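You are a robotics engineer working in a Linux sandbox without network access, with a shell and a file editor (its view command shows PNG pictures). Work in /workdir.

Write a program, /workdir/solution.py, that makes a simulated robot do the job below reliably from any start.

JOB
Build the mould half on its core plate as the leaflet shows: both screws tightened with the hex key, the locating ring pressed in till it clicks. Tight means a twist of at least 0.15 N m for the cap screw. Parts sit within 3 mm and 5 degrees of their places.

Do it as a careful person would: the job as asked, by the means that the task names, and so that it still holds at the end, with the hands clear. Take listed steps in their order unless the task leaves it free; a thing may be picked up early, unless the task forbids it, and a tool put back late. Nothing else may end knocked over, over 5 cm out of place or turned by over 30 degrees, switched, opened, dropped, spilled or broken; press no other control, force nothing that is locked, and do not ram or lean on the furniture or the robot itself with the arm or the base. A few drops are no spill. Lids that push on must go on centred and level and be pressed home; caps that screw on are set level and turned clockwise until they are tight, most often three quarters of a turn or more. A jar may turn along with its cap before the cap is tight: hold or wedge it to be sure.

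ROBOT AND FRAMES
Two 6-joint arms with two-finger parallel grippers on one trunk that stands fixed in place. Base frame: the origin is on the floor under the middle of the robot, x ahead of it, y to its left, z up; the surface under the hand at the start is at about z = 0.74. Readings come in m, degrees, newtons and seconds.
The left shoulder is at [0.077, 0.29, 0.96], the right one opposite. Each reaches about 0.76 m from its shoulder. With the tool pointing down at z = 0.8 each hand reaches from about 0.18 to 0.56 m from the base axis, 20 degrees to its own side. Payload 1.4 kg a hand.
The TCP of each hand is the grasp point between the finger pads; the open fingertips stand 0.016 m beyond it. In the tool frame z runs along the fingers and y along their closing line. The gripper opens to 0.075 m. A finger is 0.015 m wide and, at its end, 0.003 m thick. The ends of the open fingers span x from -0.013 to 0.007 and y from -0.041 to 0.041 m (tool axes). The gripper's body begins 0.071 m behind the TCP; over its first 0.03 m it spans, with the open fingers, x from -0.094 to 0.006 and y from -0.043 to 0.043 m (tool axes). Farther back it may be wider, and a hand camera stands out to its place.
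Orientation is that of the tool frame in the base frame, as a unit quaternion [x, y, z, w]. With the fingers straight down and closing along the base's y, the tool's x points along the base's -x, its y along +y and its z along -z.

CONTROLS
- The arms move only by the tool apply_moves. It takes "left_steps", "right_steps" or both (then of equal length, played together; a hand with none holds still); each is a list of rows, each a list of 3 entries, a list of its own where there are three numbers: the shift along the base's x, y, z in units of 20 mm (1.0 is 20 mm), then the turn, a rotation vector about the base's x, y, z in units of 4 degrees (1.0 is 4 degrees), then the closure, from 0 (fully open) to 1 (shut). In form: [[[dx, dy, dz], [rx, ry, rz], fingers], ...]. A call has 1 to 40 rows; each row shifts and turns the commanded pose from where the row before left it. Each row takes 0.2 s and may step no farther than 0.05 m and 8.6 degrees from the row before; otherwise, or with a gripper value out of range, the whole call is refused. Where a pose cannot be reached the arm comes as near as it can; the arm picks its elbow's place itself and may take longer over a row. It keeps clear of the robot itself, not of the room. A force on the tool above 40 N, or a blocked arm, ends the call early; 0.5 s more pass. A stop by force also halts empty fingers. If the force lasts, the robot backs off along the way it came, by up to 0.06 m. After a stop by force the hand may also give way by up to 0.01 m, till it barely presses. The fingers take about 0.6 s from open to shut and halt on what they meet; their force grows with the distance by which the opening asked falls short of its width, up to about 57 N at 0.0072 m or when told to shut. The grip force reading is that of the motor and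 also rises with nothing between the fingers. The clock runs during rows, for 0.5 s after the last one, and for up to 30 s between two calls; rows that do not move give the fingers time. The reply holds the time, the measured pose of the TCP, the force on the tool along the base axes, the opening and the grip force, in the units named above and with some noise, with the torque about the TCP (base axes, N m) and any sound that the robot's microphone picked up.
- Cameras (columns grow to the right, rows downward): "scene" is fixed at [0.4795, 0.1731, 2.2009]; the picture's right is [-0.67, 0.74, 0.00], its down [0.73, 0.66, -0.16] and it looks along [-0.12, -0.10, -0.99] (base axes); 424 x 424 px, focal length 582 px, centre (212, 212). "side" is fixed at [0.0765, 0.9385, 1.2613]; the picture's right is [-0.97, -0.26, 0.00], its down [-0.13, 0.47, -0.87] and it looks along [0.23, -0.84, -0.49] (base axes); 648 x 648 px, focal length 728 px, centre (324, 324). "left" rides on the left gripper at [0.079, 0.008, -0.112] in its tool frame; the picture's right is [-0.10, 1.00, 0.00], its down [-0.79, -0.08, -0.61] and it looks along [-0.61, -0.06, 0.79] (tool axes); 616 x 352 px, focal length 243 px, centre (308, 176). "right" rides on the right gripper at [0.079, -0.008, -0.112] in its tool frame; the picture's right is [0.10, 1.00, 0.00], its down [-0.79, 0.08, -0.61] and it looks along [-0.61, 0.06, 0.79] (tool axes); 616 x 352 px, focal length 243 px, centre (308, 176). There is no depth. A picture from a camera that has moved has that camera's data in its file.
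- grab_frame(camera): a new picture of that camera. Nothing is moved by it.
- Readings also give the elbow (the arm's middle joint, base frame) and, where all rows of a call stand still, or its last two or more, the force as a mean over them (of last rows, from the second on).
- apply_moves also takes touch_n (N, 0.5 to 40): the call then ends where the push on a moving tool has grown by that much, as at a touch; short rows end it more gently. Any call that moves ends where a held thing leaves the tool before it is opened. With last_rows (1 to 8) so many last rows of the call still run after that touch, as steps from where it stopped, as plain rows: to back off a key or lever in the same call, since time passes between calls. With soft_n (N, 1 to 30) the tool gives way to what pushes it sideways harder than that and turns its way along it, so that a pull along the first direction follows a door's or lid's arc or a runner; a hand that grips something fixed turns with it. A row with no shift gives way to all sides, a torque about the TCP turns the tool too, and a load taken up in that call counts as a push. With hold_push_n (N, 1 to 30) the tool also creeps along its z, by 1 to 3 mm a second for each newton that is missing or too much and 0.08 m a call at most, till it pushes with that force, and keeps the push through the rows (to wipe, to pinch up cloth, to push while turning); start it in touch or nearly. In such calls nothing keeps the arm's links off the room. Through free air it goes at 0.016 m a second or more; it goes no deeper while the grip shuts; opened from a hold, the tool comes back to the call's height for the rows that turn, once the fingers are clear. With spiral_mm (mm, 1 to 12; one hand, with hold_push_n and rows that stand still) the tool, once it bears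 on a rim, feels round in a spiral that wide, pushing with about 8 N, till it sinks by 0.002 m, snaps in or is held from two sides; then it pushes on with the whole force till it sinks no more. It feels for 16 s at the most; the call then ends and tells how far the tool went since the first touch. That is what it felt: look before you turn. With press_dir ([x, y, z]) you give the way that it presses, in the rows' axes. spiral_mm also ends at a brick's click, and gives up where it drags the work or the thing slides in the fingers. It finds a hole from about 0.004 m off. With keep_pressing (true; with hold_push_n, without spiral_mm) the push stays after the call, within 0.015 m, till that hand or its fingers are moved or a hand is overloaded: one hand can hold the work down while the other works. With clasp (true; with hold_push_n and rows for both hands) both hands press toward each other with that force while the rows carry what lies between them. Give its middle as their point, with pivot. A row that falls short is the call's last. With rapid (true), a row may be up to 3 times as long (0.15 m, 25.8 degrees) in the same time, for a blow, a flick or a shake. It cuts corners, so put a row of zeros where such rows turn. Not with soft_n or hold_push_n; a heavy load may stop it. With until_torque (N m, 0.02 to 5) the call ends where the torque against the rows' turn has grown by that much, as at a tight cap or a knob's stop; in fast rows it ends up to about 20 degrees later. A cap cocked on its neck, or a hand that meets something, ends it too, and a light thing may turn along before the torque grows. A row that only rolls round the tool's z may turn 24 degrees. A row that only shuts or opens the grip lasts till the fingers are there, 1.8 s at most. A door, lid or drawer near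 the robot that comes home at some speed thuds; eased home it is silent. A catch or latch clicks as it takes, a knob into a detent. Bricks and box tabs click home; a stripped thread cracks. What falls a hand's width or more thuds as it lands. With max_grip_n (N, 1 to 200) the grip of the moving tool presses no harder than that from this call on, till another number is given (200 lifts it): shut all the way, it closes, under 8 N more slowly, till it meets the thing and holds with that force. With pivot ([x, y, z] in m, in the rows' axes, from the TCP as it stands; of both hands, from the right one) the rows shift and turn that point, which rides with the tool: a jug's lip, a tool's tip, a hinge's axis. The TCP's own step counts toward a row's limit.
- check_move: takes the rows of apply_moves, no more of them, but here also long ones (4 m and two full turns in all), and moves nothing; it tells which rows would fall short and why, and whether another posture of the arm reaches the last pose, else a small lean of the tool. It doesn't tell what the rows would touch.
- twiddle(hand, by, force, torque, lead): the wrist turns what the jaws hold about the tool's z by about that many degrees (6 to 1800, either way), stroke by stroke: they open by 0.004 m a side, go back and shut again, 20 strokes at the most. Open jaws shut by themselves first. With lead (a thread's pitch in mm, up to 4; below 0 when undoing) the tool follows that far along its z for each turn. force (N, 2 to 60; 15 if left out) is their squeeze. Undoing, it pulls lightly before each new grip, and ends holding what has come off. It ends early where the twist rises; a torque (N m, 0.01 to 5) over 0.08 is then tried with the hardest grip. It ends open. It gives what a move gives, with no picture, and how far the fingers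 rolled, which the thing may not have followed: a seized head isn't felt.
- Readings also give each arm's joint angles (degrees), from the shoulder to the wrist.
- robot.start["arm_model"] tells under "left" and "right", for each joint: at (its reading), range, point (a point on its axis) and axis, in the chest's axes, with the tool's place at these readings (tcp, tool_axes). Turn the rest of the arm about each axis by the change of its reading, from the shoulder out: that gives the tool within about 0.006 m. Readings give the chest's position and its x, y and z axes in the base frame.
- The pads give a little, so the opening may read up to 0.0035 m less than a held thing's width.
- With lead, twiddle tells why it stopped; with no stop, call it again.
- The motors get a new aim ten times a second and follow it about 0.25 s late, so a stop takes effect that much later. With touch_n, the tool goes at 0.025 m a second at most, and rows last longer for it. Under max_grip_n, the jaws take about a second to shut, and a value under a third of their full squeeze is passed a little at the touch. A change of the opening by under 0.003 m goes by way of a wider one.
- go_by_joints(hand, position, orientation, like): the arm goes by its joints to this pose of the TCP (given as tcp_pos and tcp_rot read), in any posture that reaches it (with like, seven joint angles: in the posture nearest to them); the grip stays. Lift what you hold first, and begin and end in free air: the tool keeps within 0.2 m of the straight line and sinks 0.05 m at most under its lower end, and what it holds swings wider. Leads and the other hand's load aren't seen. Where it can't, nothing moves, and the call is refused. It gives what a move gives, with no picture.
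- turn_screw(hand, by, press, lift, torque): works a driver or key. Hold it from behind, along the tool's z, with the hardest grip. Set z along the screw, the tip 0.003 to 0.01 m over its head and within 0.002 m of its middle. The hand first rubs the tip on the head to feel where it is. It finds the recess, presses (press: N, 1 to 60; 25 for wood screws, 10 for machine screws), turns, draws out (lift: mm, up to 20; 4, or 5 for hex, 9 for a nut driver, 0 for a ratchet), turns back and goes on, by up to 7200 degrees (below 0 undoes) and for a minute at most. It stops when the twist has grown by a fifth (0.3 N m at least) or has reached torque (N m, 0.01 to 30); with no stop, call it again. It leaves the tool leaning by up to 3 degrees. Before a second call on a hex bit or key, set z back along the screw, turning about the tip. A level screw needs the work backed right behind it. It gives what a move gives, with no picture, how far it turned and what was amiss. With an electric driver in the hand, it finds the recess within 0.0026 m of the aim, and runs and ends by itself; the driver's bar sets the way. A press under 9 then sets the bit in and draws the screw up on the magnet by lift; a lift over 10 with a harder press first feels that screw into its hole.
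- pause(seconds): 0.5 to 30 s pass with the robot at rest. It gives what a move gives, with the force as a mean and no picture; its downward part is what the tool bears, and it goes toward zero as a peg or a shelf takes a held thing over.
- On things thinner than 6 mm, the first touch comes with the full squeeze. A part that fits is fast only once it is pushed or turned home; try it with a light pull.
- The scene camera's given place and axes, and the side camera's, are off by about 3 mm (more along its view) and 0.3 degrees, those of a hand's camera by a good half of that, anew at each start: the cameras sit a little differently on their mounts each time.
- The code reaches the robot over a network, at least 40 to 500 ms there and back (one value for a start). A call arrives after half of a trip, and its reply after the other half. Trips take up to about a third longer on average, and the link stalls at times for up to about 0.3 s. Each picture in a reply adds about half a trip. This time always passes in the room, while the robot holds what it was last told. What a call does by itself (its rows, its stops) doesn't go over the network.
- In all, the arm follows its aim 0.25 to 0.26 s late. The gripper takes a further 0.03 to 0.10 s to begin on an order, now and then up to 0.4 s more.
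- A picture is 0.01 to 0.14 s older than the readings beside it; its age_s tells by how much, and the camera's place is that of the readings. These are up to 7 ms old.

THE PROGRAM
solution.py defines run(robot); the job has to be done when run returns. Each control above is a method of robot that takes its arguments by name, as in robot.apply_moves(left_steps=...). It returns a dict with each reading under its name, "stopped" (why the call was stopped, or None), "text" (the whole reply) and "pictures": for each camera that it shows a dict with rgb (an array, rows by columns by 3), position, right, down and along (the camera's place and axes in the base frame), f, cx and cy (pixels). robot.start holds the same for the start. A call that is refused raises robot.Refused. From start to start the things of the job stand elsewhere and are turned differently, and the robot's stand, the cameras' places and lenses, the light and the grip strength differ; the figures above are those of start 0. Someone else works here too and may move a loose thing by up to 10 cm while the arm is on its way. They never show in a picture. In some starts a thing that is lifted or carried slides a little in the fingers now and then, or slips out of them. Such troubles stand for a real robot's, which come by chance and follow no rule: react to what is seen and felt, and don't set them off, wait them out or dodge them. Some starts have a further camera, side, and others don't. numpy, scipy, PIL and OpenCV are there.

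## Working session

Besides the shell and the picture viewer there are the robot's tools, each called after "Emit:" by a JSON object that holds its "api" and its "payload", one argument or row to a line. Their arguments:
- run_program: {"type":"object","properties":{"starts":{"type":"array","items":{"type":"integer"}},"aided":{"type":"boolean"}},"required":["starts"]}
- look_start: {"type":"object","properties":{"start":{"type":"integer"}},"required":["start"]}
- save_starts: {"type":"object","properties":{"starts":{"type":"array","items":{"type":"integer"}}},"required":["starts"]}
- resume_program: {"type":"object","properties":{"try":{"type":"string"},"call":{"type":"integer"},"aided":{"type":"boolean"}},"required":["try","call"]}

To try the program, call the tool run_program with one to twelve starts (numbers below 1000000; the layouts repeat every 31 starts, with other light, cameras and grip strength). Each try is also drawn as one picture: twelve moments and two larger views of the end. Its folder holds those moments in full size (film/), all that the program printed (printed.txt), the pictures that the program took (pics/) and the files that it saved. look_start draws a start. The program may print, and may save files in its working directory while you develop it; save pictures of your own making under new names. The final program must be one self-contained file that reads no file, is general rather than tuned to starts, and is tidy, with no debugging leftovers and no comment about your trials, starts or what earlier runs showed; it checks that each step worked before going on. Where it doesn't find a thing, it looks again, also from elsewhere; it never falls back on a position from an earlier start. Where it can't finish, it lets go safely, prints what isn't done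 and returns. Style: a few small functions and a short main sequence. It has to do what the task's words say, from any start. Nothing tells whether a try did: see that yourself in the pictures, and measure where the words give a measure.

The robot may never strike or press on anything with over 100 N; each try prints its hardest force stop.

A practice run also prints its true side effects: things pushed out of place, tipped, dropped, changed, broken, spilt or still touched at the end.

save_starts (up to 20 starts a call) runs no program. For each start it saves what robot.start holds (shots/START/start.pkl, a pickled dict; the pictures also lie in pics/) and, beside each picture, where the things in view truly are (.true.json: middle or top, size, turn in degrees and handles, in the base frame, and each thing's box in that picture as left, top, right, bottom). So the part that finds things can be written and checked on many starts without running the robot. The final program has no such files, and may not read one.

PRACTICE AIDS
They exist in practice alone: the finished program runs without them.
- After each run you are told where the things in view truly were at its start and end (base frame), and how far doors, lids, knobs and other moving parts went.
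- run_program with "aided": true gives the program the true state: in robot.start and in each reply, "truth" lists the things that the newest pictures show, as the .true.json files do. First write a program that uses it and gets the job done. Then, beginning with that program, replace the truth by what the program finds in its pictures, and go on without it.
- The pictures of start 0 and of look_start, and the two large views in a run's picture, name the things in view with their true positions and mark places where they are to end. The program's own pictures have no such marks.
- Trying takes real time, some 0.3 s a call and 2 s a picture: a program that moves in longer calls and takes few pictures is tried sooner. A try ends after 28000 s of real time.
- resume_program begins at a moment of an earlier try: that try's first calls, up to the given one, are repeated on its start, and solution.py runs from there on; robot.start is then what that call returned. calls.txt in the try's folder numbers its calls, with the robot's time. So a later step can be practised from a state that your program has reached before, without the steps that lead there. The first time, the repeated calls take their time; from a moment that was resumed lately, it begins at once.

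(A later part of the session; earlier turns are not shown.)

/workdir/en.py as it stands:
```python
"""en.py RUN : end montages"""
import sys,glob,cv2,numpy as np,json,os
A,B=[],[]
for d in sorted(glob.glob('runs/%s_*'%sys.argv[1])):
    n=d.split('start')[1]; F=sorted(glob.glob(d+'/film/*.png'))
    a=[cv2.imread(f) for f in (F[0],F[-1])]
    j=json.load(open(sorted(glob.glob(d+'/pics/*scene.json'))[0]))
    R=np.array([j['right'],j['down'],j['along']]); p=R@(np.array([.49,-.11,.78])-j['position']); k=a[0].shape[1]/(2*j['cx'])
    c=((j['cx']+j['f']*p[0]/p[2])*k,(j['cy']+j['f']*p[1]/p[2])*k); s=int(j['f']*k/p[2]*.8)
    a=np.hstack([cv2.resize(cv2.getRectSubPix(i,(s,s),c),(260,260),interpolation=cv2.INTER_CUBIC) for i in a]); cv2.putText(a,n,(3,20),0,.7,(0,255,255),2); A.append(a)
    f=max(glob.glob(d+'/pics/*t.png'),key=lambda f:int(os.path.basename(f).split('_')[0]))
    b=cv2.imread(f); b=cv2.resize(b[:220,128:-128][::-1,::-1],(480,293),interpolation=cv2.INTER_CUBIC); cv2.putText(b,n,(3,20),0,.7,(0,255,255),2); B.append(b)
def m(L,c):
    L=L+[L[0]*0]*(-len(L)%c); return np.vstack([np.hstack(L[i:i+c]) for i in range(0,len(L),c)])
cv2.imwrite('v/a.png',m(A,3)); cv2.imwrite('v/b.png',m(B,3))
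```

Emit:
{"api": "run_program", "payload": {
  "starts": [156,158,161,163,166,170,173,175,176,180,181,183]
}}

```text
start 156: the program ran to its end; ended at 2445 s after 1097 calls; force stops 0; side effects: none; picture: runs/031_start156/film.png
truly, at the start (base frame, m): core plate middle [0.468, -0.01, 0.787], turned 109.0 degrees; support plate middle [0.274, 0.244, 0.745], turned -67.0 degrees; pin retainer middle [0.404, 0.23, 0.746], turned 143.0 degrees; ejector plate middle [0.582, 0.243, 0.744], turned 120.0 degrees; clamp plate middle [0.295, -0.085, 0.746], turned -49.0 degrees; core insert middle [0.311, -0.419, 0.751], turned -143.0 degrees; ejector pin middle [0.44, -0.257, 0.78], turned -85.0 degrees; core insert middle [0.311, -0.317, 0.751], turned 169.0 degrees; ejector pin middle [0.444, -0.302, 0.78], turned -85.0 degrees; core insert middle [0.409, -0.187, 0.751], turned -61.0 degrees; ejector pin middle [0.448, -0.347, 0.78], turned -85.0 degrees; core insert middle [0.235, -0.464, 0.751], turned 112.0 degrees; ejector pin middle [0.452, -0.392, 0.78], turned -85.0 degrees; sprue puller middle [0.456, -0.436, 0.774], turned -85.0 degrees; return spring middle [0.237, 0.39, 0.753], turned -102.0 degrees; spacer block middle [0.378, 0.453, 0.771], turned 158.0 degrees
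truly, at the end (base frame, m): core plate middle [0.468, -0.01, 0.787], turned 109.0 degrees; support plate middle [0.468, -0.011, 0.769], turned -71.0 degrees; pin retainer middle [0.467, -0.01, 0.806], turned 109.0 degrees; ejector plate middle [0.468, -0.01, 0.816], turned 109.0 degrees; clamp plate middle [0.467, -0.01, 0.832], turned -71.0 degrees; core insert middle [0.447, 0.001, 0.752], turned -128.0 degrees; ejector pin middle [0.488, -0.021, 0.777], turned -116.0 degrees; core insert middle [0.488, -0.021, 0.752], turned 157.0 degrees; ejector pin middle [0.458, -0.031, 0.777], turned -116.0 degrees; core insert middle [0.477, 0.011, 0.752], turned 93.0 degrees; ejector pin middle [0.477, 0.011, 0.777], turned -161.0 degrees; core insert middle [0.458, -0.032, 0.752], turned -49.0 degrees; ejector pin middle [0.447, 0.001, 0.777], turned -40.0 degrees; sprue puller middle [0.467, -0.011, 0.783], turned -81.0 degrees; return spring middle [0.452, 0.033, 0.787], turned 121.0 degrees; spacer block middle [0.492, -0.08, 0.795], turned 109.0 degrees
The mould half is built.

start 158: the program ran to its end; ended at 986 s after 417 calls; force stops 0; side effects: none; picture: runs/031_start158/film.png
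truly, at the start (base frame, m): core plate middle [0.49, -0.06, 0.787], turned -3.0 degrees; support plate middle [0.346, 0.254, 0.745], turned -157.0 degrees; pin retainer middle [0.511, 0.196, 0.746], turned -119.0 degrees; ejector plate middle [0.55, 0.054, 0.744], turned -19.0 degrees; clamp plate middle [0.325, -0.064, 0.746], turned 88.0 degrees; core insert middle [0.381, 0.078, 0.751], turned -66.0 degrees; ejector pin middle [0.523, -0.15, 0.78], turned -97.0 degrees; core insert middle [0.339, -0.185, 0.751], turned -96.0 degrees; ejector pin middle [0.517, -0.194, 0.78], turned -97.0 degrees; core insert middle [0.317, -0.246, 0.751], turned 6.0 degrees; ejector pin middle [0.512, -0.239, 0.78], turned -97.0 degrees; core insert middle [0.406, -0.165, 0.751], turned -174.0 degrees; ejector pin middle [0.506, -0.284, 0.78], turned -97.0 degrees; sprue puller middle [0.501, -0.328, 0.774], turned -97.0 degrees; return spring middle [0.358, 0.329, 0.753], turned 100.0 degrees; spacer block middle [0.528, 0.3, 0.771], turned 80.0 degrees
truly, at the end (base frame, m): core plate middle [0.49, -0.06, 0.787], turned -3.0 degrees; support plate middle [0.475, 0.006, 0.759], turned 180.0 degrees; pin retainer middle [0.511, 0.196, 0.746], turned -119.0 degrees; ejector plate middle [0.551, 0.056, 0.744], turned -20.0 degrees; clamp plate middle [0.325, -0.064, 0.746], turned 88.0 degrees; core insert middle [0.473, -0.075, 0.752], turned -152.0 degrees; ejector pin middle [0.523, -0.15, 0.78], turned -97.0 degrees; core insert middle [0.507, -0.077, 0.752], turned -1.0 degrees; ejector pin middle [0.517, -0.194, 0.78], turned -97.0 degrees; core insert middle [0.508, -0.045, 0.752], turned 32.0 degrees; ejector pin middle [0.512, -0.239, 0.78], turned -97.0 degrees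; core insert middle [0.474, -0.044, 0.752], turned -97.0 degrees; ejector pin middle [0.506, -0.284, 0.78], turned -97.0 degrees; sprue puller middle [0.501, -0.328, 0.774], turned -97.0 degrees; return spring middle [0.358, 0.329, 0.753], turned 100.0 degrees; spacer block middle [0.528, 0.3, 0.771], turned 80.0 degrees
the core insert is not where it was
the support plate slipped out of the fingers
no arm can bring the support plate to its place
the support plate is not where it was
no arm can bring the support plate to its place
no arm can bring the support plate to its place
no arm can bring the support plate to its place
no arm can bring the support plate to its place
no arm can bring the support plate to its place
no arm can bring the support plate to its place
Not done: fitting the support plate, fitting the return spring, fitting the return spring, fitting the pin retainer, fitting the sprue puller, fitting the ejector pin, fitting the ejector pin, fitting the ejector pin, fitting the ejector pin, fitting the ejector plate, fitting the spacer block, fitting the spacer block, fitting the clamp plate, fitting the cap screw, fitting the cap screw, tightening a cap screw, tightening a cap screw, putting the hex key back, pressing the locating ring in

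start 161: the program ran to its end; ended at 2579 s after 1163 calls; force stops 0; side effects: none; picture: runs/031_start161/film.png
truly, at the start (base frame, m): core plate middle [0.546, 0.168, 0.787], turned -13.0 degrees; support plate middle [0.386, 0.354, 0.745], turned -38.0 degrees; pin retainer middle [0.514, 0.352, 0.746], turned -75.0 degrees; ejector plate middle [0.614, 0.314, 0.744], turned -81.0 degrees; clamp plate middle [0.368, 0.106, 0.746], turned -92.0 degrees; core insert middle [0.324, -0.071, 0.751], turned -52.0 degrees; ejector pin middle [0.536, -0.035, 0.78], turned -122.0 degrees; core insert middle [0.333, -0.218, 0.751], turned -179.0 degrees; ejector pin middle [0.512, -0.073, 0.78], turned -122.0 degrees; core insert middle [0.596, -0.293, 0.751], turned 27.0 degrees; ejector pin middle [0.488, -0.111, 0.78], turned -122.0 degrees; core insert middle [0.453, -0.326, 0.751], turned -159.0 degrees; ejector pin middle [0.464, -0.149, 0.78], turned -122.0 degrees; sprue puller middle [0.44, -0.187, 0.774], turned -122.0 degrees; return spring middle [0.66, 0.479, 0.753], turned -6.0 degrees; spacer block middle [0.391, 0.534, 0.771], turned 29.0 degrees
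truly, at the end (base frame, m): core plate middle [0.546, 0.168, 0.787], turned -13.0 degrees; support plate middle [0.546, 0.168, 0.769], turned -13.0 degrees; pin retainer middle [0.546, 0.168, 0.806], turned -12.0 degrees; ejector plate middle [0.546, 0.168, 0.816], turned -13.0 degrees; clamp plate middle [0.546, 0.168, 0.832], turned -12.0 degrees; core insert middle [0.566, 0.18, 0.752], turned 17.0 degrees; ejector pin middle [0.566, 0.18, 0.777], turned -116.0 degrees; core insert middle [0.533, 0.187, 0.752], turned -113.0 degrees; ejector pin middle [0.559, 0.149, 0.777], turned -90.0 degrees; core insert middle [0.526, 0.156, 0.752], turned 36.0 degrees; ejector pin middle [0.532, 0.188, 0.777], turned -44.0 degrees; ejector pin middle [0.526, 0.156, 0.777], turned -137.0 degrees; return spring middle [0.501, 0.178, 0.787], turned 12.0 degrees; spacer block middle [0.619, 0.152, 0.795], turned -12.0 degrees; return spring middle [0.59, 0.158, 0.787], turned -60.0 degrees; spacer block middle [0.474, 0.184, 0.795], turned 168.0 degrees
the hex key needs a new grip
The mould half is built.

start 163: the program ran to its end; ended at 2210 s after 938 calls; force stops 0; side effects: none; picture: runs/031_start163/film.png
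truly, at the start (base frame, m): core plate middle [0.449, -0.046, 0.787], turned -177.0 degrees; support plate middle [0.386, 0.215, 0.745], turned -73.0 degrees; pin retainer middle [0.371, 0.365, 0.746], turned 34.0 degrees; ejector plate middle [0.509, 0.187, 0.744], turned -79.0 degrees; clamp plate middle [0.306, 0.015, 0.746], turned -90.0 degrees; core insert middle [0.316, -0.469, 0.751], turned 167.0 degrees; ejector pin middle [0.468, -0.201, 0.78], turned -86.0 degrees; core insert middle [0.573, -0.352, 0.751], turned -96.0 degrees; ejector pin middle [0.472, -0.246, 0.78], turned -86.0 degrees; core insert middle [0.227, -0.052, 0.751], turned 136.0 degrees; ejector pin middle [0.475, -0.291, 0.78], turned -86.0 degrees; core insert middle [0.253, -0.364, 0.751], turned 37.0 degrees; ejector pin middle [0.478, -0.336, 0.78], turned -86.0 degrees; sprue puller middle [0.481, -0.38, 0.774], turned -86.0 degrees; return spring middle [0.25, 0.139, 0.753], turned 111.0 degrees; spacer block middle [0.243, 0.386, 0.771], turned -179.0 degrees
truly, at the end (base frame, m): core plate middle [0.449, -0.046, 0.787], turned -177.0 degrees; support plate middle [0.448, -0.046, 0.769], turned 3.0 degrees; pin retainer middle [0.448, -0.046, 0.806], turned 3.0 degrees; ejector plate middle [0.448, -0.046, 0.816], turned 3.0 degrees; clamp plate middle [0.449, -0.046, 0.832], turned -177.0 degrees; core insert middle [0.431, -0.031, 0.752], turned -75.0 degrees; ejector pin middle [0.464, -0.029, 0.777], turned -146.0 degrees; core insert middle [0.464, -0.029, 0.752], turned 55.0 degrees; ejector pin middle [0.466, -0.061, 0.777], turned -98.0 degrees; core insert middle [0.432, -0.063, 0.752], turned 29.0 degrees; ejector pin middle [0.431, -0.031, 0.777], turned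 -12.0 degrees; core insert middle [0.466, -0.061, 0.752], turned -18.0 degrees; ejector pin middle [0.432, -0.063, 0.777], turned 3.0 degrees; sprue puller middle [0.448, -0.046, 0.783], turned -72.0 degrees; return spring middle [0.402, -0.048, 0.787], turned 42.0 degrees; spacer block middle [0.375, -0.05, 0.795], turned -177.0 degrees
The mould half is built.

start 166: the program ran to its end; ended at 2340 s after 1005 calls; force stops 0; side effects: none; picture: runs/031_start166/film.png
truly, at the start (base frame, m): core plate middle [0.477, -0.005, 0.787], turned -88.0 degrees; support plate middle [0.579, 0.49, 0.745], turned -17.0 degrees; pin retainer middle [0.362, 0.052, 0.746], turned -79.0 degrees; ejector plate middle [0.489, 0.184, 0.744], turned 2.0 degrees; clamp plate middle [0.318, -0.146, 0.746], turned 114.0 degrees; core insert middle [0.375, -0.378, 0.751], turned 47.0 degrees; ejector pin middle [0.483, -0.131, 0.78], turned -94.0 degrees; core insert middle [0.369, 0.156, 0.751], turned 27.0 degrees; ejector pin middle [0.48, -0.175, 0.78], turned -94.0 degrees; core insert middle [0.6, -0.316, 0.751], turned 17.0 degrees; ejector pin middle [0.477, -0.22, 0.78], turned -94.0 degrees; core insert middle [0.64, -0.371, 0.751], turned -72.0 degrees; ejector pin middle [0.473, -0.265, 0.78], turned -94.0 degrees; sprue puller middle [0.47, -0.31, 0.774], turned -94.0 degrees; return spring middle [0.295, 0.283, 0.753], turned 49.0 degrees; spacer block middle [0.582, 0.066, 0.771], turned 75.0 degrees
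truly, at the end (base frame, m): core plate middle [0.477, -0.005, 0.787], turned -88.0 degrees; support plate middle [0.477, -0.005, 0.769], turned -88.0 degrees; pin retainer middle [0.477, -0.005, 0.806], turned -89.0 degrees; ejector plate middle [0.477, -0.005, 0.816], turned -89.0 degrees; clamp plate middle [0.478, -0.005, 0.832], turned 92.0 degrees; core insert middle [0.46, 0.012, 0.752], turned -156.0 degrees; ejector pin middle [0.493, -0.021, 0.777], turned -134.0 degrees; core insert middle [0.493, -0.022, 0.752], turned 40.0 degrees; ejector pin middle [0.461, -0.023, 0.777], turned -88.0 degrees; core insert middle [0.492, 0.012, 0.752], turned 104.0 degrees; ejector pin middle [0.492, 0.012, 0.777], turned -14.0 degrees; core insert middle [0.462, -0.022, 0.752], turned -79.0 degrees; ejector pin middle [0.46, 0.011, 0.777], turned -29.0 degrees; sprue puller middle [0.477, -0.005, 0.783], turned -77.0 degrees; return spring middle [0.477, 0.041, 0.787], turned -76.0 degrees; spacer block middle [0.48, -0.079, 0.795], turned 92.0 degrees
The mould half is built.

start 170: the program ran to its end; ended at 5870 s after 2613 calls; force stops 0; side effects: none; picture: runs/031_start170/film.png
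truly, at the start (base frame, m): core plate middle [0.463, -0.093, 0.787], turned -85.0 degrees; support plate middle [0.444, 0.148, 0.745], turned 55.0 degrees; pin retainer middle [0.605, -0.014, 0.746], turned -17.0 degrees; ejector plate middle [0.414, 0.456, 0.744], turned -139.0 degrees; clamp plate middle [0.344, -0.098, 0.746], turned -91.0 degrees; core insert middle [0.335, -0.238, 0.751], turned -53.0 degrees; ejector pin middle [0.473, -0.284, 0.78], turned -72.0 degrees; core insert middle [0.554, -0.15, 0.751], turned 44.0 degrees; ejector pin middle [0.486, -0.327, 0.78], turned -72.0 degrees; core insert middle [0.392, -0.283, 0.751], turned -98.0 degrees; ejector pin middle [0.5, -0.37, 0.78], turned -72.0 degrees; core insert middle [0.515, -0.217, 0.751], turned -26.0 degrees; ejector pin middle [0.513, -0.413, 0.78], turned -72.0 degrees; sprue puller middle [0.527, -0.456, 0.774], turned -72.0 degrees; return spring middle [0.567, 0.086, 0.753], turned -73.0 degrees; spacer block middle [0.586, 0.233, 0.771], turned -167.0 degrees
truly, at the end (base frame, m): core plate middle [0.463, -0.095, 0.787], turned -84.0 degrees; support plate middle [0.463, -0.095, 0.769], turned -84.0 degrees; pin retainer middle [0.463, -0.095, 0.806], turned -84.0 degrees; ejector plate middle [0.463, -0.095, 0.816], turned 96.0 degrees; clamp plate middle [0.463, -0.096, 0.832], turned 95.0 degrees; core insert middle [0.449, -0.114, 0.752], turned -45.0 degrees; ejector pin middle [0.481, -0.11, 0.777], turned -41.0 degrees; core insert middle [0.477, -0.077, 0.752], turned -113.0 degrees; ejector pin middle [0.449, -0.114, 0.777], turned -99.0 degrees; core insert middle [0.481, -0.111, 0.752], turned -42.0 degrees; ejector pin middle [0.477, -0.077, 0.777],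 turned -42.0 degrees; core insert middle [0.446, -0.08, 0.752], turned 81.0 degrees; ejector pin middle [0.445, -0.08, 0.777], turned -9.0 degrees; sprue puller middle [0.463, -0.095, 0.783], turned -95.0 degrees; return spring middle [0.458, -0.05, 0.787], turned -17.0 degrees; spacer block middle [0.471, -0.169, 0.795], turned 96.0 degrees
ot where it was
the core insert is not where it was
the core insert cannot be taken
the core insert is not where it was
the core insert is not where it was
the core insert is not where it was
the core insert is not where it was
the core insert is not where it was
the core insert is not where it was
the core insert is not where it was
the core insert is not where it was
the core insert is not where it was
the core insert is not where it was
the core insert is not where it was
the core insert is not where it was
the core insert is not where it was
the core insert is not where it was
the core insert is not where it was
the core insert is not where it was
the core insert is not where it was
the core insert is not where it was
the core insert is not where it was
the core insert does not go in
the core insert is not where it was
the core insert is not where it was
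the core insert is not where it was
the core insert is not where it was
the core insert does not go in
the core insert is not where it was
the core insert is not where it was
the core insert is not where it was
the core insert is not where it was
the core insert does not go in
the core insert is not where it was
the core insert is not where it was
the core insert is not where it was
the core insert is not where it was
the core insert does not go in
the core insert is not where it was
the core insert is not where it was
the core insert is not where it was
the core insert is not where it was
the core insert is not where it was
the core insert is not where it was
the core insert is not where it was
the core insert is not where it was
the core insert is not where it was
the core insert is not where it was
the core insert is not where it was
the core insert is not where it was
the core insert cannot be taken
the core insert is not where it was
the core insert is not where it was
the core insert is not where it was
the core insert is not where it was
the core insert is not where it was
the core insert is not where it was
the core insert is not where it was
the core insert is not where it was
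the core insert is not where it was
the core insert is not where it was
the core insert is not where it was
the core insert is not where it was
the core insert cannot be taken
the core insert is not where it was
the core insert is not where it was
the core insert is not where it was
the core insert is not where it was
the core insert is not where it was
the core insert slipped out of the fingers
The mould half is built.

start 173: the program ran to its end; ended at 2740 s after 1304 calls; force stops 0; side effects: none; picture: runs/031_start173/film.png
truly, at the start (base frame, m): core plate middle [0.538, 0.079, 0.787], turned -81.0 degrees; support plate middle [0.342, 0.176, 0.745], turned 41.0 degrees; pin retainer middle [0.427, 0.447, 0.746], turned 49.0 degrees; ejector plate middle [0.595, 0.379, 0.744], turned 173.0 degrees; clamp plate middle [0.364, 0.015, 0.746], turned -12.0 degrees; core insert middle [0.542, -0.071, 0.751], turned -107.0 degrees; ejector pin middle [0.526, -0.15, 0.78], turned -89.0 degrees; core insert middle [0.435, -0.345, 0.751], turned -10.0 degrees; ejector pin middle [0.527, -0.195, 0.78], turned -89.0 degrees; core insert middle [0.337, -0.161, 0.751], turned -142.0 degrees; ejector pin middle [0.527, -0.24, 0.78], turned -89.0 degrees; core insert middle [0.428, -0.066, 0.751], turned 55.0 degrees; ejector pin middle [0.528, -0.285, 0.78], turned -89.0 degrees; sprue puller middle [0.528, -0.33, 0.774], turned -89.0 degrees; return spring middle [0.705, 0.477, 0.753], turned 45.0 degrees; spacer block middle [0.475, 0.332, 0.771], turned 79.0 degrees
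truly, at the end (base frame, m): core plate middle [0.538, 0.079, 0.787], turned -81.0 degrees; support plate middle [0.538, 0.079, 0.769], turned -81.0 degrees; pin retainer middle [0.538, 0.079, 0.806], turned -81.0 degrees; ejector plate middle [0.538, 0.079, 0.816], turned 99.0 degrees; clamp plate middle [0.538, 0.079, 0.832], turned -81.0 degrees; core insert middle [0.556, 0.065, 0.752], turned -144.0 degrees; ejector pin middle [0.556, 0.064, 0.777], turned -113.0 degrees; core insert middle [0.519, 0.093, 0.752], turned -42.0 degrees; ejector pin middle [0.524, 0.06, 0.777], turned -112.0 degrees; core insert middle [0.551, 0.098, 0.752], turned -132.0 degrees; ejector pin middle [0.551, 0.098, 0.777], turned -113.0 degrees; core insert middle [0.525, 0.06, 0.752], turned 77.0 degrees; ejector pin middle [0.519, 0.093, 0.777], turned 9.0 degrees; sprue puller middle [0.538, 0.079, 0.783], turned -112.0 degrees; return spring middle [0.546, 0.033, 0.787], turned -31.0 degrees; spacer block middle [0.526, 0.152, 0.795], turned -81.0 degrees
the ejector plate is not where it was
The mould half is built.

start 175: the program ran to its end; ended at 2938 s after 1280 calls; force stops 0; side effects: none; picture: runs/031_start175/film.png
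truly, at the start (base frame, m): core plate middle [0.544, -0.034, 0.787], turned -102.0 degrees; support plate middle [0.407, 0.154, 0.745], turned 21.0 degrees; pin retainer middle [0.389, 0.285, 0.746], turned 169.0 degrees; ejector plate middle [0.556, 0.223, 0.744], turned 126.0 degrees; clamp plate middle [0.4, -0.054, 0.746], turned 109.0 degrees; core insert middle [0.317, -0.479, 0.751], turned -13.0 degrees; ejector pin middle [0.506, -0.22, 0.78], turned -93.0 degrees; core insert middle [0.779, -0.278, 0.751], turned -177.0 degrees; ejector pin middle [0.503, -0.265, 0.78], turned -93.0 degrees; core insert middle [0.381, -0.197, 0.751], turned 95.0 degrees; ejector pin middle [0.5, -0.31, 0.78], turned -93.0 degrees; core insert middle [0.347, -0.275, 0.751], turned 138.0 degrees; ejector pin middle [0.498, -0.355, 0.78], turned -93.0 degrees; sprue puller middle [0.495, -0.4, 0.774], turned -93.0 degrees; return spring middle [0.316, 0.025, 0.753], turned 7.0 degrees; spacer block middle [0.679, 0.398, 0.771], turned 57.0 degrees
truly, at the end (base frame, m): core plate middle [0.543, -0.034, 0.787], turned -102.0 degrees; support plate middle [0.543, -0.034, 0.769], turned 78.0 degrees; pin retainer middle [0.543, -0.034, 0.806], turned -102.0 degrees; ejector plate middle [0.544, -0.034, 0.816], turned 77.0 degrees; clamp plate middle [0.543, -0.034, 0.832], turned 78.0 degrees; core insert middle [0.531, -0.014, 0.752], turned -34.0 degrees; ejector pin middle [0.531, -0.014, 0.777], turned -27.0 degrees; core insert middle [0.524, -0.047, 0.752], turned 122.0 degrees; ejector pin middle [0.563, -0.021, 0.777], turned -116.0 degrees; core insert middle [0.563, -0.021, 0.752], turned 69.0 degrees; ejector pin middle [0.524, -0.047, 0.777], turned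 -115.0 degrees; core insert middle [0.555, -0.054, 0.752], turned 92.0 degrees; ejector pin middle [0.555, -0.054, 0.777], turned -103.0 degrees; sprue puller middle [0.543, -0.034, 0.783], turned -102.0 degrees; return spring middle [0.553, 0.011, 0.787], turned -59.0 degrees; spacer block middle [0.527, -0.106, 0.795], turned 78.0 degrees
no arm can bring the spacer block to its place
The mould half is built.

start 176: the program ran to its end; ended at 2593 s after 1067 calls; force stops 0; side effects: none; picture: runs/031_start176/film.png
truly, at the start (base frame, m): core plate middle [0.493, -0.061, 0.787], turned 14.0 degrees; support plate middle [0.293, 0.168, 0.745], turned -82.0 degrees; pin retainer middle [0.416, 0.189, 0.746], turned 38.0 degrees; ejector plate middle [0.603, 0.26, 0.744], turned -22.0 degrees; clamp plate middle [0.34, -0.073, 0.746], turned -88.0 degrees; core insert middle [0.301, -0.243, 0.751], turned -176.0 degrees; ejector pin middle [0.455, -0.167, 0.78], turned -95.0 degrees; core insert middle [0.744, -0.302, 0.751], turned 74.0 degrees; ejector pin middle [0.451, -0.212, 0.78], turned -95.0 degrees; core insert middle [0.352, -0.318, 0.751], turned -126.0 degrees; ejector pin middle [0.447, -0.257, 0.78], turned -95.0 degrees; core insert middle [0.441, -0.462, 0.751], turned -155.0 degrees; ejector pin middle [0.443, -0.302, 0.78], turned -95.0 degrees; sprue puller middle [0.439, -0.347, 0.774], turned -95.0 degrees; return spring middle [0.45, 0.385, 0.753], turned 55.0 degrees; spacer block middle [0.382, 0.47, 0.771], turned -21.0 degrees
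truly, at the end (base frame, m): core plate middle [0.493, -0.061, 0.787], turned 14.0 degrees; support plate middle [0.492, -0.061, 0.769], turned -166.0 degrees; pin retainer middle [0.492, -0.061, 0.806], turned 14.0 degrees; ejector plate middle [0.492, -0.061, 0.816], turned 14.0 degrees; clamp plate middle [0.492, -0.061, 0.832], turned -166.0 degrees; ejector pin middle [0.505, -0.042, 0.777], turned -136.0 degrees; ejector pin middle [0.512, -0.073, 0.777], turned -30.0 degrees; core insert middle [0.48, -0.081, 0.752], turned -146.0 degrees; ejector pin middle [0.472, -0.05, 0.777], turned -137.0 degrees; core insert middle [0.472, -0.05, 0.752], turned -97.0 degrees; ejector pin middle [0.48, -0.081, 0.777], turned -64.0 degrees; return spring middle [0.448, -0.072, 0.787], turned -132.0 degrees; spacer block middle [0.421, -0.079, 0.795], turned 14.0 degrees; return spring middle [0.537, -0.05, 0.787], turned 121.0 degrees; spacer block middle [0.564, -0.043, 0.795], turned 14.0 degrees; cap screw middle [0.565, -0.043, 0.801], turned -89.0 degrees
the right arm finds no clear way
The mould half is built.

start 180: the program ran to its end; ended at 2279 s after 859 calls; force stops 0; side effects: none; picture: runs/031_start180/film.png
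truly, at the start (base frame, m): core plate middle [0.358, -0.095, 0.787], turned -98.0 degrees; support plate middle [0.243, 0.408, 0.745], turned -79.0 degrees; pin retainer middle [0.34, 0.198, 0.746], turned -89.0 degrees; ejector plate middle [0.461, 0.15, 0.744], turned 68.0 degrees; clamp plate middle [0.232, -0.08, 0.746], turned -86.0 degrees; core insert middle [0.215, -0.231, 0.751], turned 161.0 degrees; ejector pin middle [0.38, -0.239, 0.78], turned -84.0 degrees; core insert middle [0.264, -0.396, 0.751], turned 157.0 degrees; ejector pin middle [0.385, -0.284, 0.78], turned -84.0 degrees; core insert middle [0.256, -0.294, 0.751], turned 26.0 degrees; ejector pin middle [0.39, -0.329, 0.78], turned -84.0 degrees; core insert middle [0.187, -0.408, 0.751], turned -127.0 degrees; ejector pin middle [0.394, -0.374, 0.78], turned -84.0 degrees; sprue puller middle [0.399, -0.418, 0.774], turned -84.0 degrees; return spring middle [0.37, 0.309, 0.753], turned -160.0 degrees; spacer block middle [0.459, 0.347, 0.771], turned -5.0 degrees
truly, at the end (base frame, m): core plate middle [0.358, -0.095, 0.787], turned -98.0 degrees; support plate middle [0.358, -0.095, 0.769], turned -97.0 degrees; pin retainer middle [0.358, -0.095, 0.806], turned -98.0 degrees; ejector plate middle [0.358, -0.095, 0.816], turned -98.0 degrees; clamp plate middle [0.359, -0.095, 0.832], turned -98.0 degrees; core insert middle [0.344, -0.076, 0.752], turned -46.0 degrees; ejector pin middle [0.344, -0.076, 0.777], turned -68.0 degrees; core insert middle [0.376, -0.081, 0.752], turned 136.0 degrees; ejector pin middle [0.376, -0.08, 0.777], turned 112.0 degrees; core insert middle [0.34, -0.11, 0.752], turned 156.0 degrees; ejector pin middle [0.34, -0.109, 0.777], turned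 95.0 degrees; core insert middle [0.371, -0.114, 0.752], turned -126.0 degrees; ejector pin middle [0.371, -0.114, 0.777], turned 24.0 degrees; sprue puller middle [0.358, -0.095, 0.783], turned 127.0 degrees; return spring middle [0.351, -0.141, 0.787], turned 15.0 degrees; spacer block middle [0.368, -0.022, 0.795], turned -98.0 degrees
The mould half is built.

start 181: the program ran to its end; ended at 2546 s after 1075 calls; force stops 0; side effects: none; picture: runs/031_start181/film.png
truly, at the start (base frame, m): core plate middle [0.51, 0.018, 0.787], turned 3.0 degrees; support plate middle [0.389, 0.353, 0.745], turned 90.0 degrees; pin retainer middle [0.467, 0.143, 0.746], turned -34.0 degrees; ejector plate middle [0.589, 0.166, 0.744], turned -106.0 degrees; clamp plate middle [0.337, 0.107, 0.746], turned -88.0 degrees; core insert middle [0.383, -0.289, 0.751], turned -122.0 degrees; ejector pin middle [0.52, -0.255, 0.78], turned -69.0 degrees; core insert middle [0.46, -0.261, 0.751], turned -172.0 degrees; ejector pin middle [0.536, -0.297, 0.78], turned -69.0 degrees; core insert middle [0.51, -0.077, 0.751], turned 148.0 degrees; ejector pin middle [0.552, -0.339, 0.78], turned -69.0 degrees; core insert middle [0.411, -0.386, 0.751], turned 96.0 degrees; ejector pin middle [0.569, -0.381, 0.78], turned -69.0 degrees; sprue puller middle [0.585, -0.423, 0.774], turned -69.0 degrees; return spring middle [0.571, 0.375, 0.753], turned 98.0 degrees; spacer block middle [0.479, 0.268, 0.771], turned 133.0 degrees
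truly, at the end (base frame, m): core plate middle [0.51, 0.018, 0.787], turned 3.0 degrees; support plate middle [0.509, 0.018, 0.769], turned 3.0 degrees; pin retainer middle [0.509, 0.018, 0.806], turned 3.0 degrees; ejector plate middle [0.509, 0.018, 0.816], turned 3.0 degrees; clamp plate middle [0.51, 0.018, 0.832], turned -177.0 degrees; core insert middle [0.493, 0.001, 0.752], turned -56.0 degrees; ejector pin middle [0.525, 0.035, 0.777], turned -87.0 degrees; core insert middle [0.528, 0.004, 0.752], turned -81.0 degrees; ejector pin middle [0.527, 0.003, 0.777], turned -72.0 degrees; core insert middle [0.492, 0.034, 0.752], turned 80.0 degrees; ejector pin middle [0.492, 0.033, 0.777], turned -29.0 degrees; core insert middle [0.526, 0.035, 0.752], turned 54.0 degrees; ejector pin middle [0.493, 0.002, 0.777], turned -57.0 degrees; return spring middle [0.555, 0.021, 0.787], turned 95.0 degrees; spacer block middle [0.436, 0.014, 0.795], turned -177.0 degrees; return spring middle [0.463, 0.016, 0.787], turned -84.0 degrees
The mould half is built.

start 183: the program ran to its end; ended at 2444 s after 1164 calls; force stops 0; side effects: none; picture: runs/031_start183/film.png
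truly, at the start (base frame, m): core plate middle [0.464, 0.061, 0.787], turned 71.0 degrees; support plate middle [0.549, 0.557, 0.745], turned 133.0 degrees; pin retainer middle [0.477, 0.266, 0.746], turned 92.0 degrees; ejector plate middle [0.655, 0.407, 0.744], turned -9.0 degrees; clamp plate middle [0.317, 0.262, 0.746], turned -68.0 degrees; core insert middle [0.27, -0.291, 0.751], turned 130.0 degrees; ejector pin middle [0.498, -0.073, 0.78], turned -97.0 degrees; core insert middle [0.69, -0.311, 0.751], turned -142.0 degrees; ejector pin middle [0.493, -0.118, 0.78], turned -97.0 degrees; core insert middle [0.373, -0.094, 0.751], turned -106.0 degrees; ejector pin middle [0.487, -0.163, 0.78], turned -97.0 degrees; core insert middle [0.29, -0.069, 0.751], turned 153.0 degrees; ejector pin middle [0.482, -0.207, 0.78], turned -97.0 degrees; sprue puller middle [0.476, -0.252, 0.774], turned -97.0 degrees; return spring middle [0.295, 0.439, 0.753], turned 48.0 degrees; spacer block middle [0.587, 0.195, 0.771], turned 162.0 degrees
truly, at the end (base frame, m): core plate middle [0.464, 0.061, 0.787], turned 71.0 degrees; support plate middle [0.463, 0.061, 0.769], turned 71.0 degrees; pin retainer middle [0.463, 0.061, 0.806], turned 71.0 degrees; ejector plate middle [0.464, 0.062, 0.816], turned -109.0 degrees; clamp plate middle [0.464, 0.062, 0.832], turned 71.0 degrees; core insert middle [0.473, 0.04, 0.752], turned 101.0 degrees; ejector pin middle [0.454, 0.082, 0.777], turned -76.0 degrees; core insert middle [0.443, 0.05, 0.752], turned -178.0 degrees; ejector pin middle [0.484, 0.072, 0.777], turned -123.0 degrees; core insert middle [0.484, 0.072, 0.752], turned -136.0 degrees; ejector pin middle [0.443, 0.05, 0.777], turned -34.0 degrees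; core insert middle [0.454, 0.082, 0.752], turned 91.0 degrees; ejector pin middle [0.473, 0.04, 0.777], turned -17.0 degrees; sprue puller middle [0.463, 0.061, 0.783], turned -96.0 degrees; return spring middle [0.478, 0.105, 0.787], turned -129.0 degrees; spacer block middle [0.488, 0.131, 0.795], turned 71.0 degrees
the core insert is not where it was
The mould half is built.
```

```bash
cd /workdir && cmp solution.py runs/031_start156/solution.py && echo same; python en.py 031; ls runs | tail -15; cat runs/031_start158/printed.txt; wc -l solution.py
```

```text
same
028_start148
029_start148
030_start144
031_start156
031_start158
031_start161
031_start163
031_start166
031_start170
031_start173
031_start175
031_start176
031_start180
031_start181
031_start183
the core insert is not where it was
the support plate slipped out of the fingers
no arm can bring the support plate to its place
the support plate is not where it was
no arm can bring the support plate to its place
no arm can bring the support plate to its place
no arm can bring the support plate to its place
no arm can bring the support plate to its place
no arm can bring the support plate to its place
no arm can bring the support plate to its place
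Not done: fitting the support plate, fitting the return spring, fitting the return spring, fitting the pin retainer, fitting the sprue puller, fitting the ejector pin, fitting the ejector pin, fitting the ejector pin, fitting the ejector pin, fitting the ejector plate, fitting the spacer block, fitting the spacer block, fitting the clamp plate, fitting the cap screw, fitting the cap screw, tightening a cap screw, tightening a cap screw, putting the hex key back, pressing the locating ring in
1984 solution.py
```

View /workdir/v/a.png

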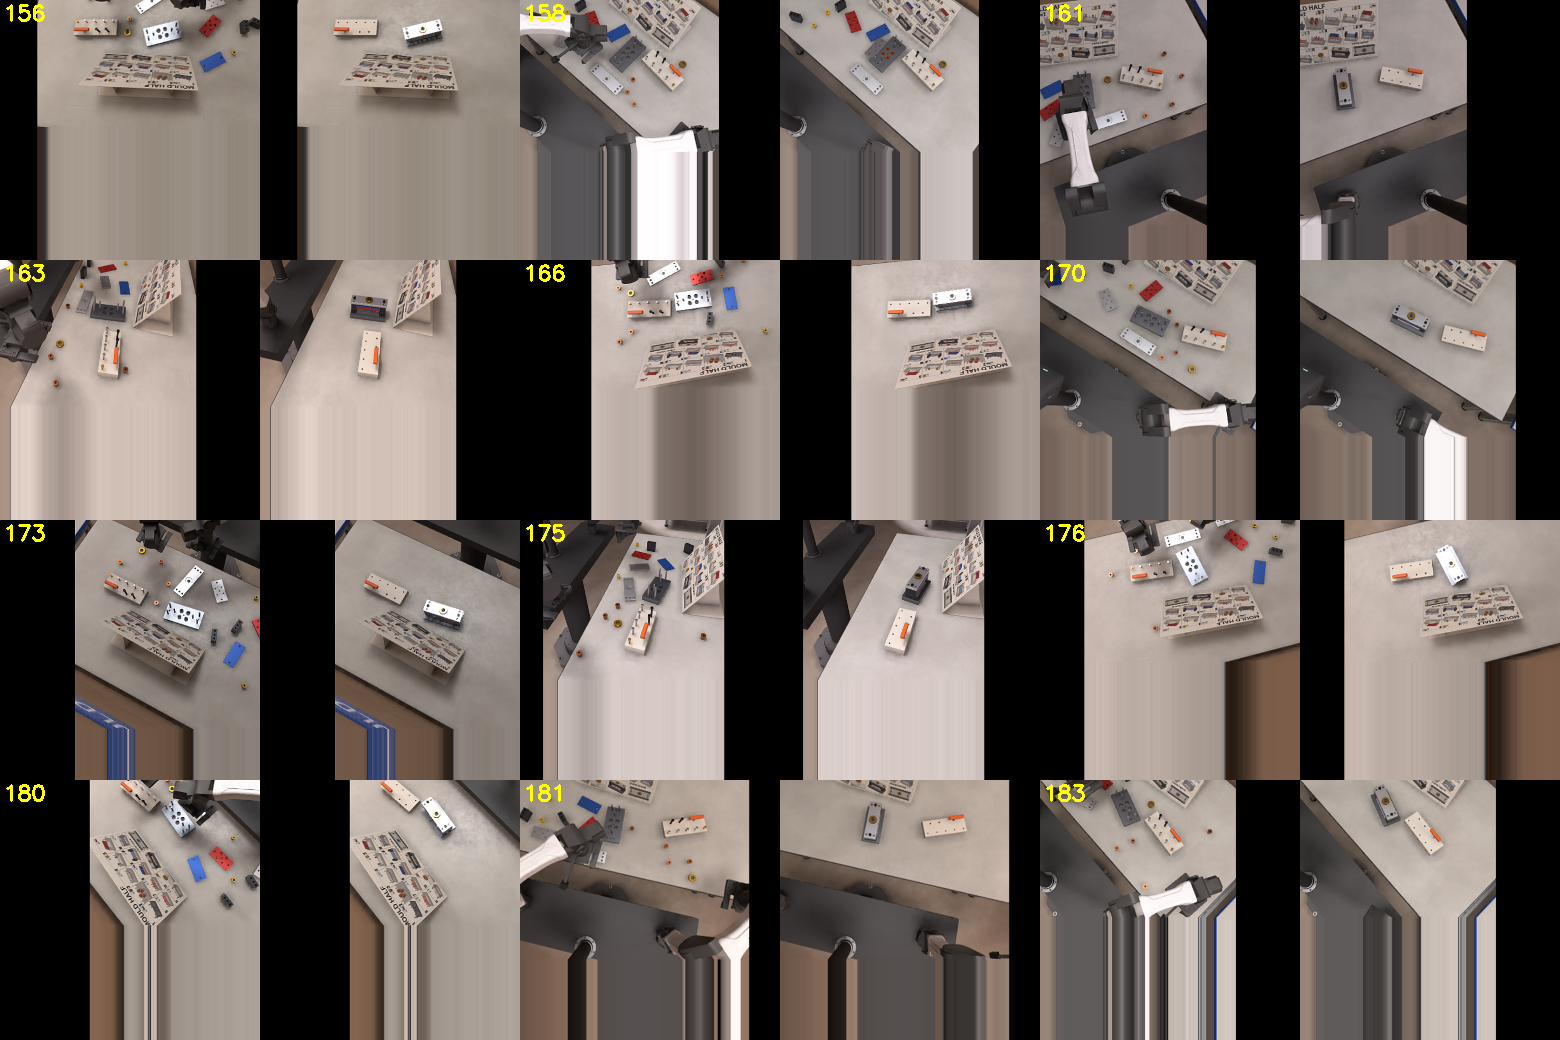

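View /workdir/v/b.png

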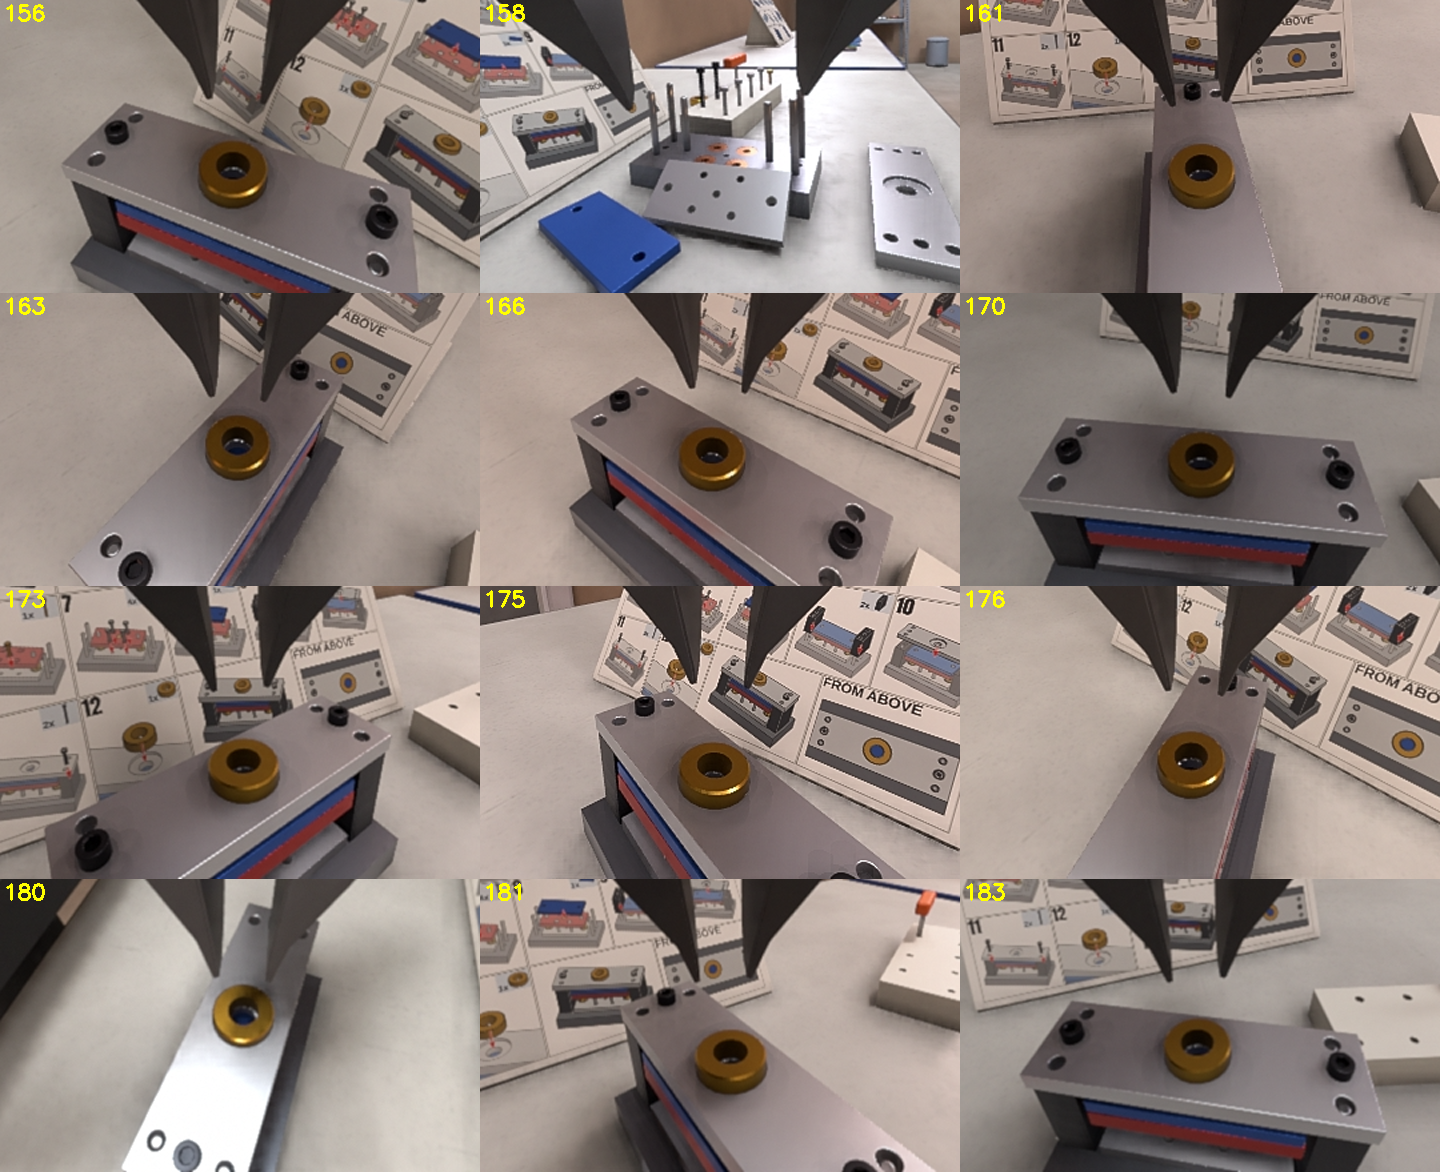

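```bash
cd /workdir && ls runs/031_start158 runs/031_start158/film; ls runs/031_start158/pics | wc -l; cat runs/031_start170/printed.txt | uniq -c; ls runs/031_start170/pics | wc -l; wc -l src/*
```

```text
runs/031_start158:
calls.txt
film
film.png
pics
printed.txt
solution.py

runs/031_start158/film:
00_0s.png
01_32s.png
02_83s.png
03_126s.png
04_190s.png
05_275s.png
06_371s.png
07_502s.png
08_651s.png
09_760s.png
10_864s.png
11_986s.png
350
      1 the core plate is not where it was
     12 the core insert is not where it was
      1 the core insert cannot be taken
     12 the core insert is not where it was
      1 the core insert cannot be taken
     12 the core insert is not where it was
      1 the core insert cannot be taken
     19 the core insert is not where it was
      1 the core insert does not go in
      4 the core insert is not where it was
      1 the core insert does not go in
      4 the core insert is not where it was
      1 the core insert does not go in
      4 the core insert is not where it was
      1 the core insert does not go in
     12 the core insert is not where it was
      1 the core insert cannot be taken
     12 the core insert is not where it was
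      1 the core insert cannot be taken
      5 the core insert is not where it was
      1 the core insert slipped out of the fingers
      1 The mould half is built.
2108
   248 src/a_geometry.py
   158 src/b_vision.py
   243 src/c_belief.py
   101 src/d_find.py
    91 src/e_terrain.py
   191 src/f_arm.py
   306 src/g_world.py
   105 src/h_plan.py
   327 src/i_handle.py
   150 src/j_screw.py
    96 src/k_main.py
  2016 total
```

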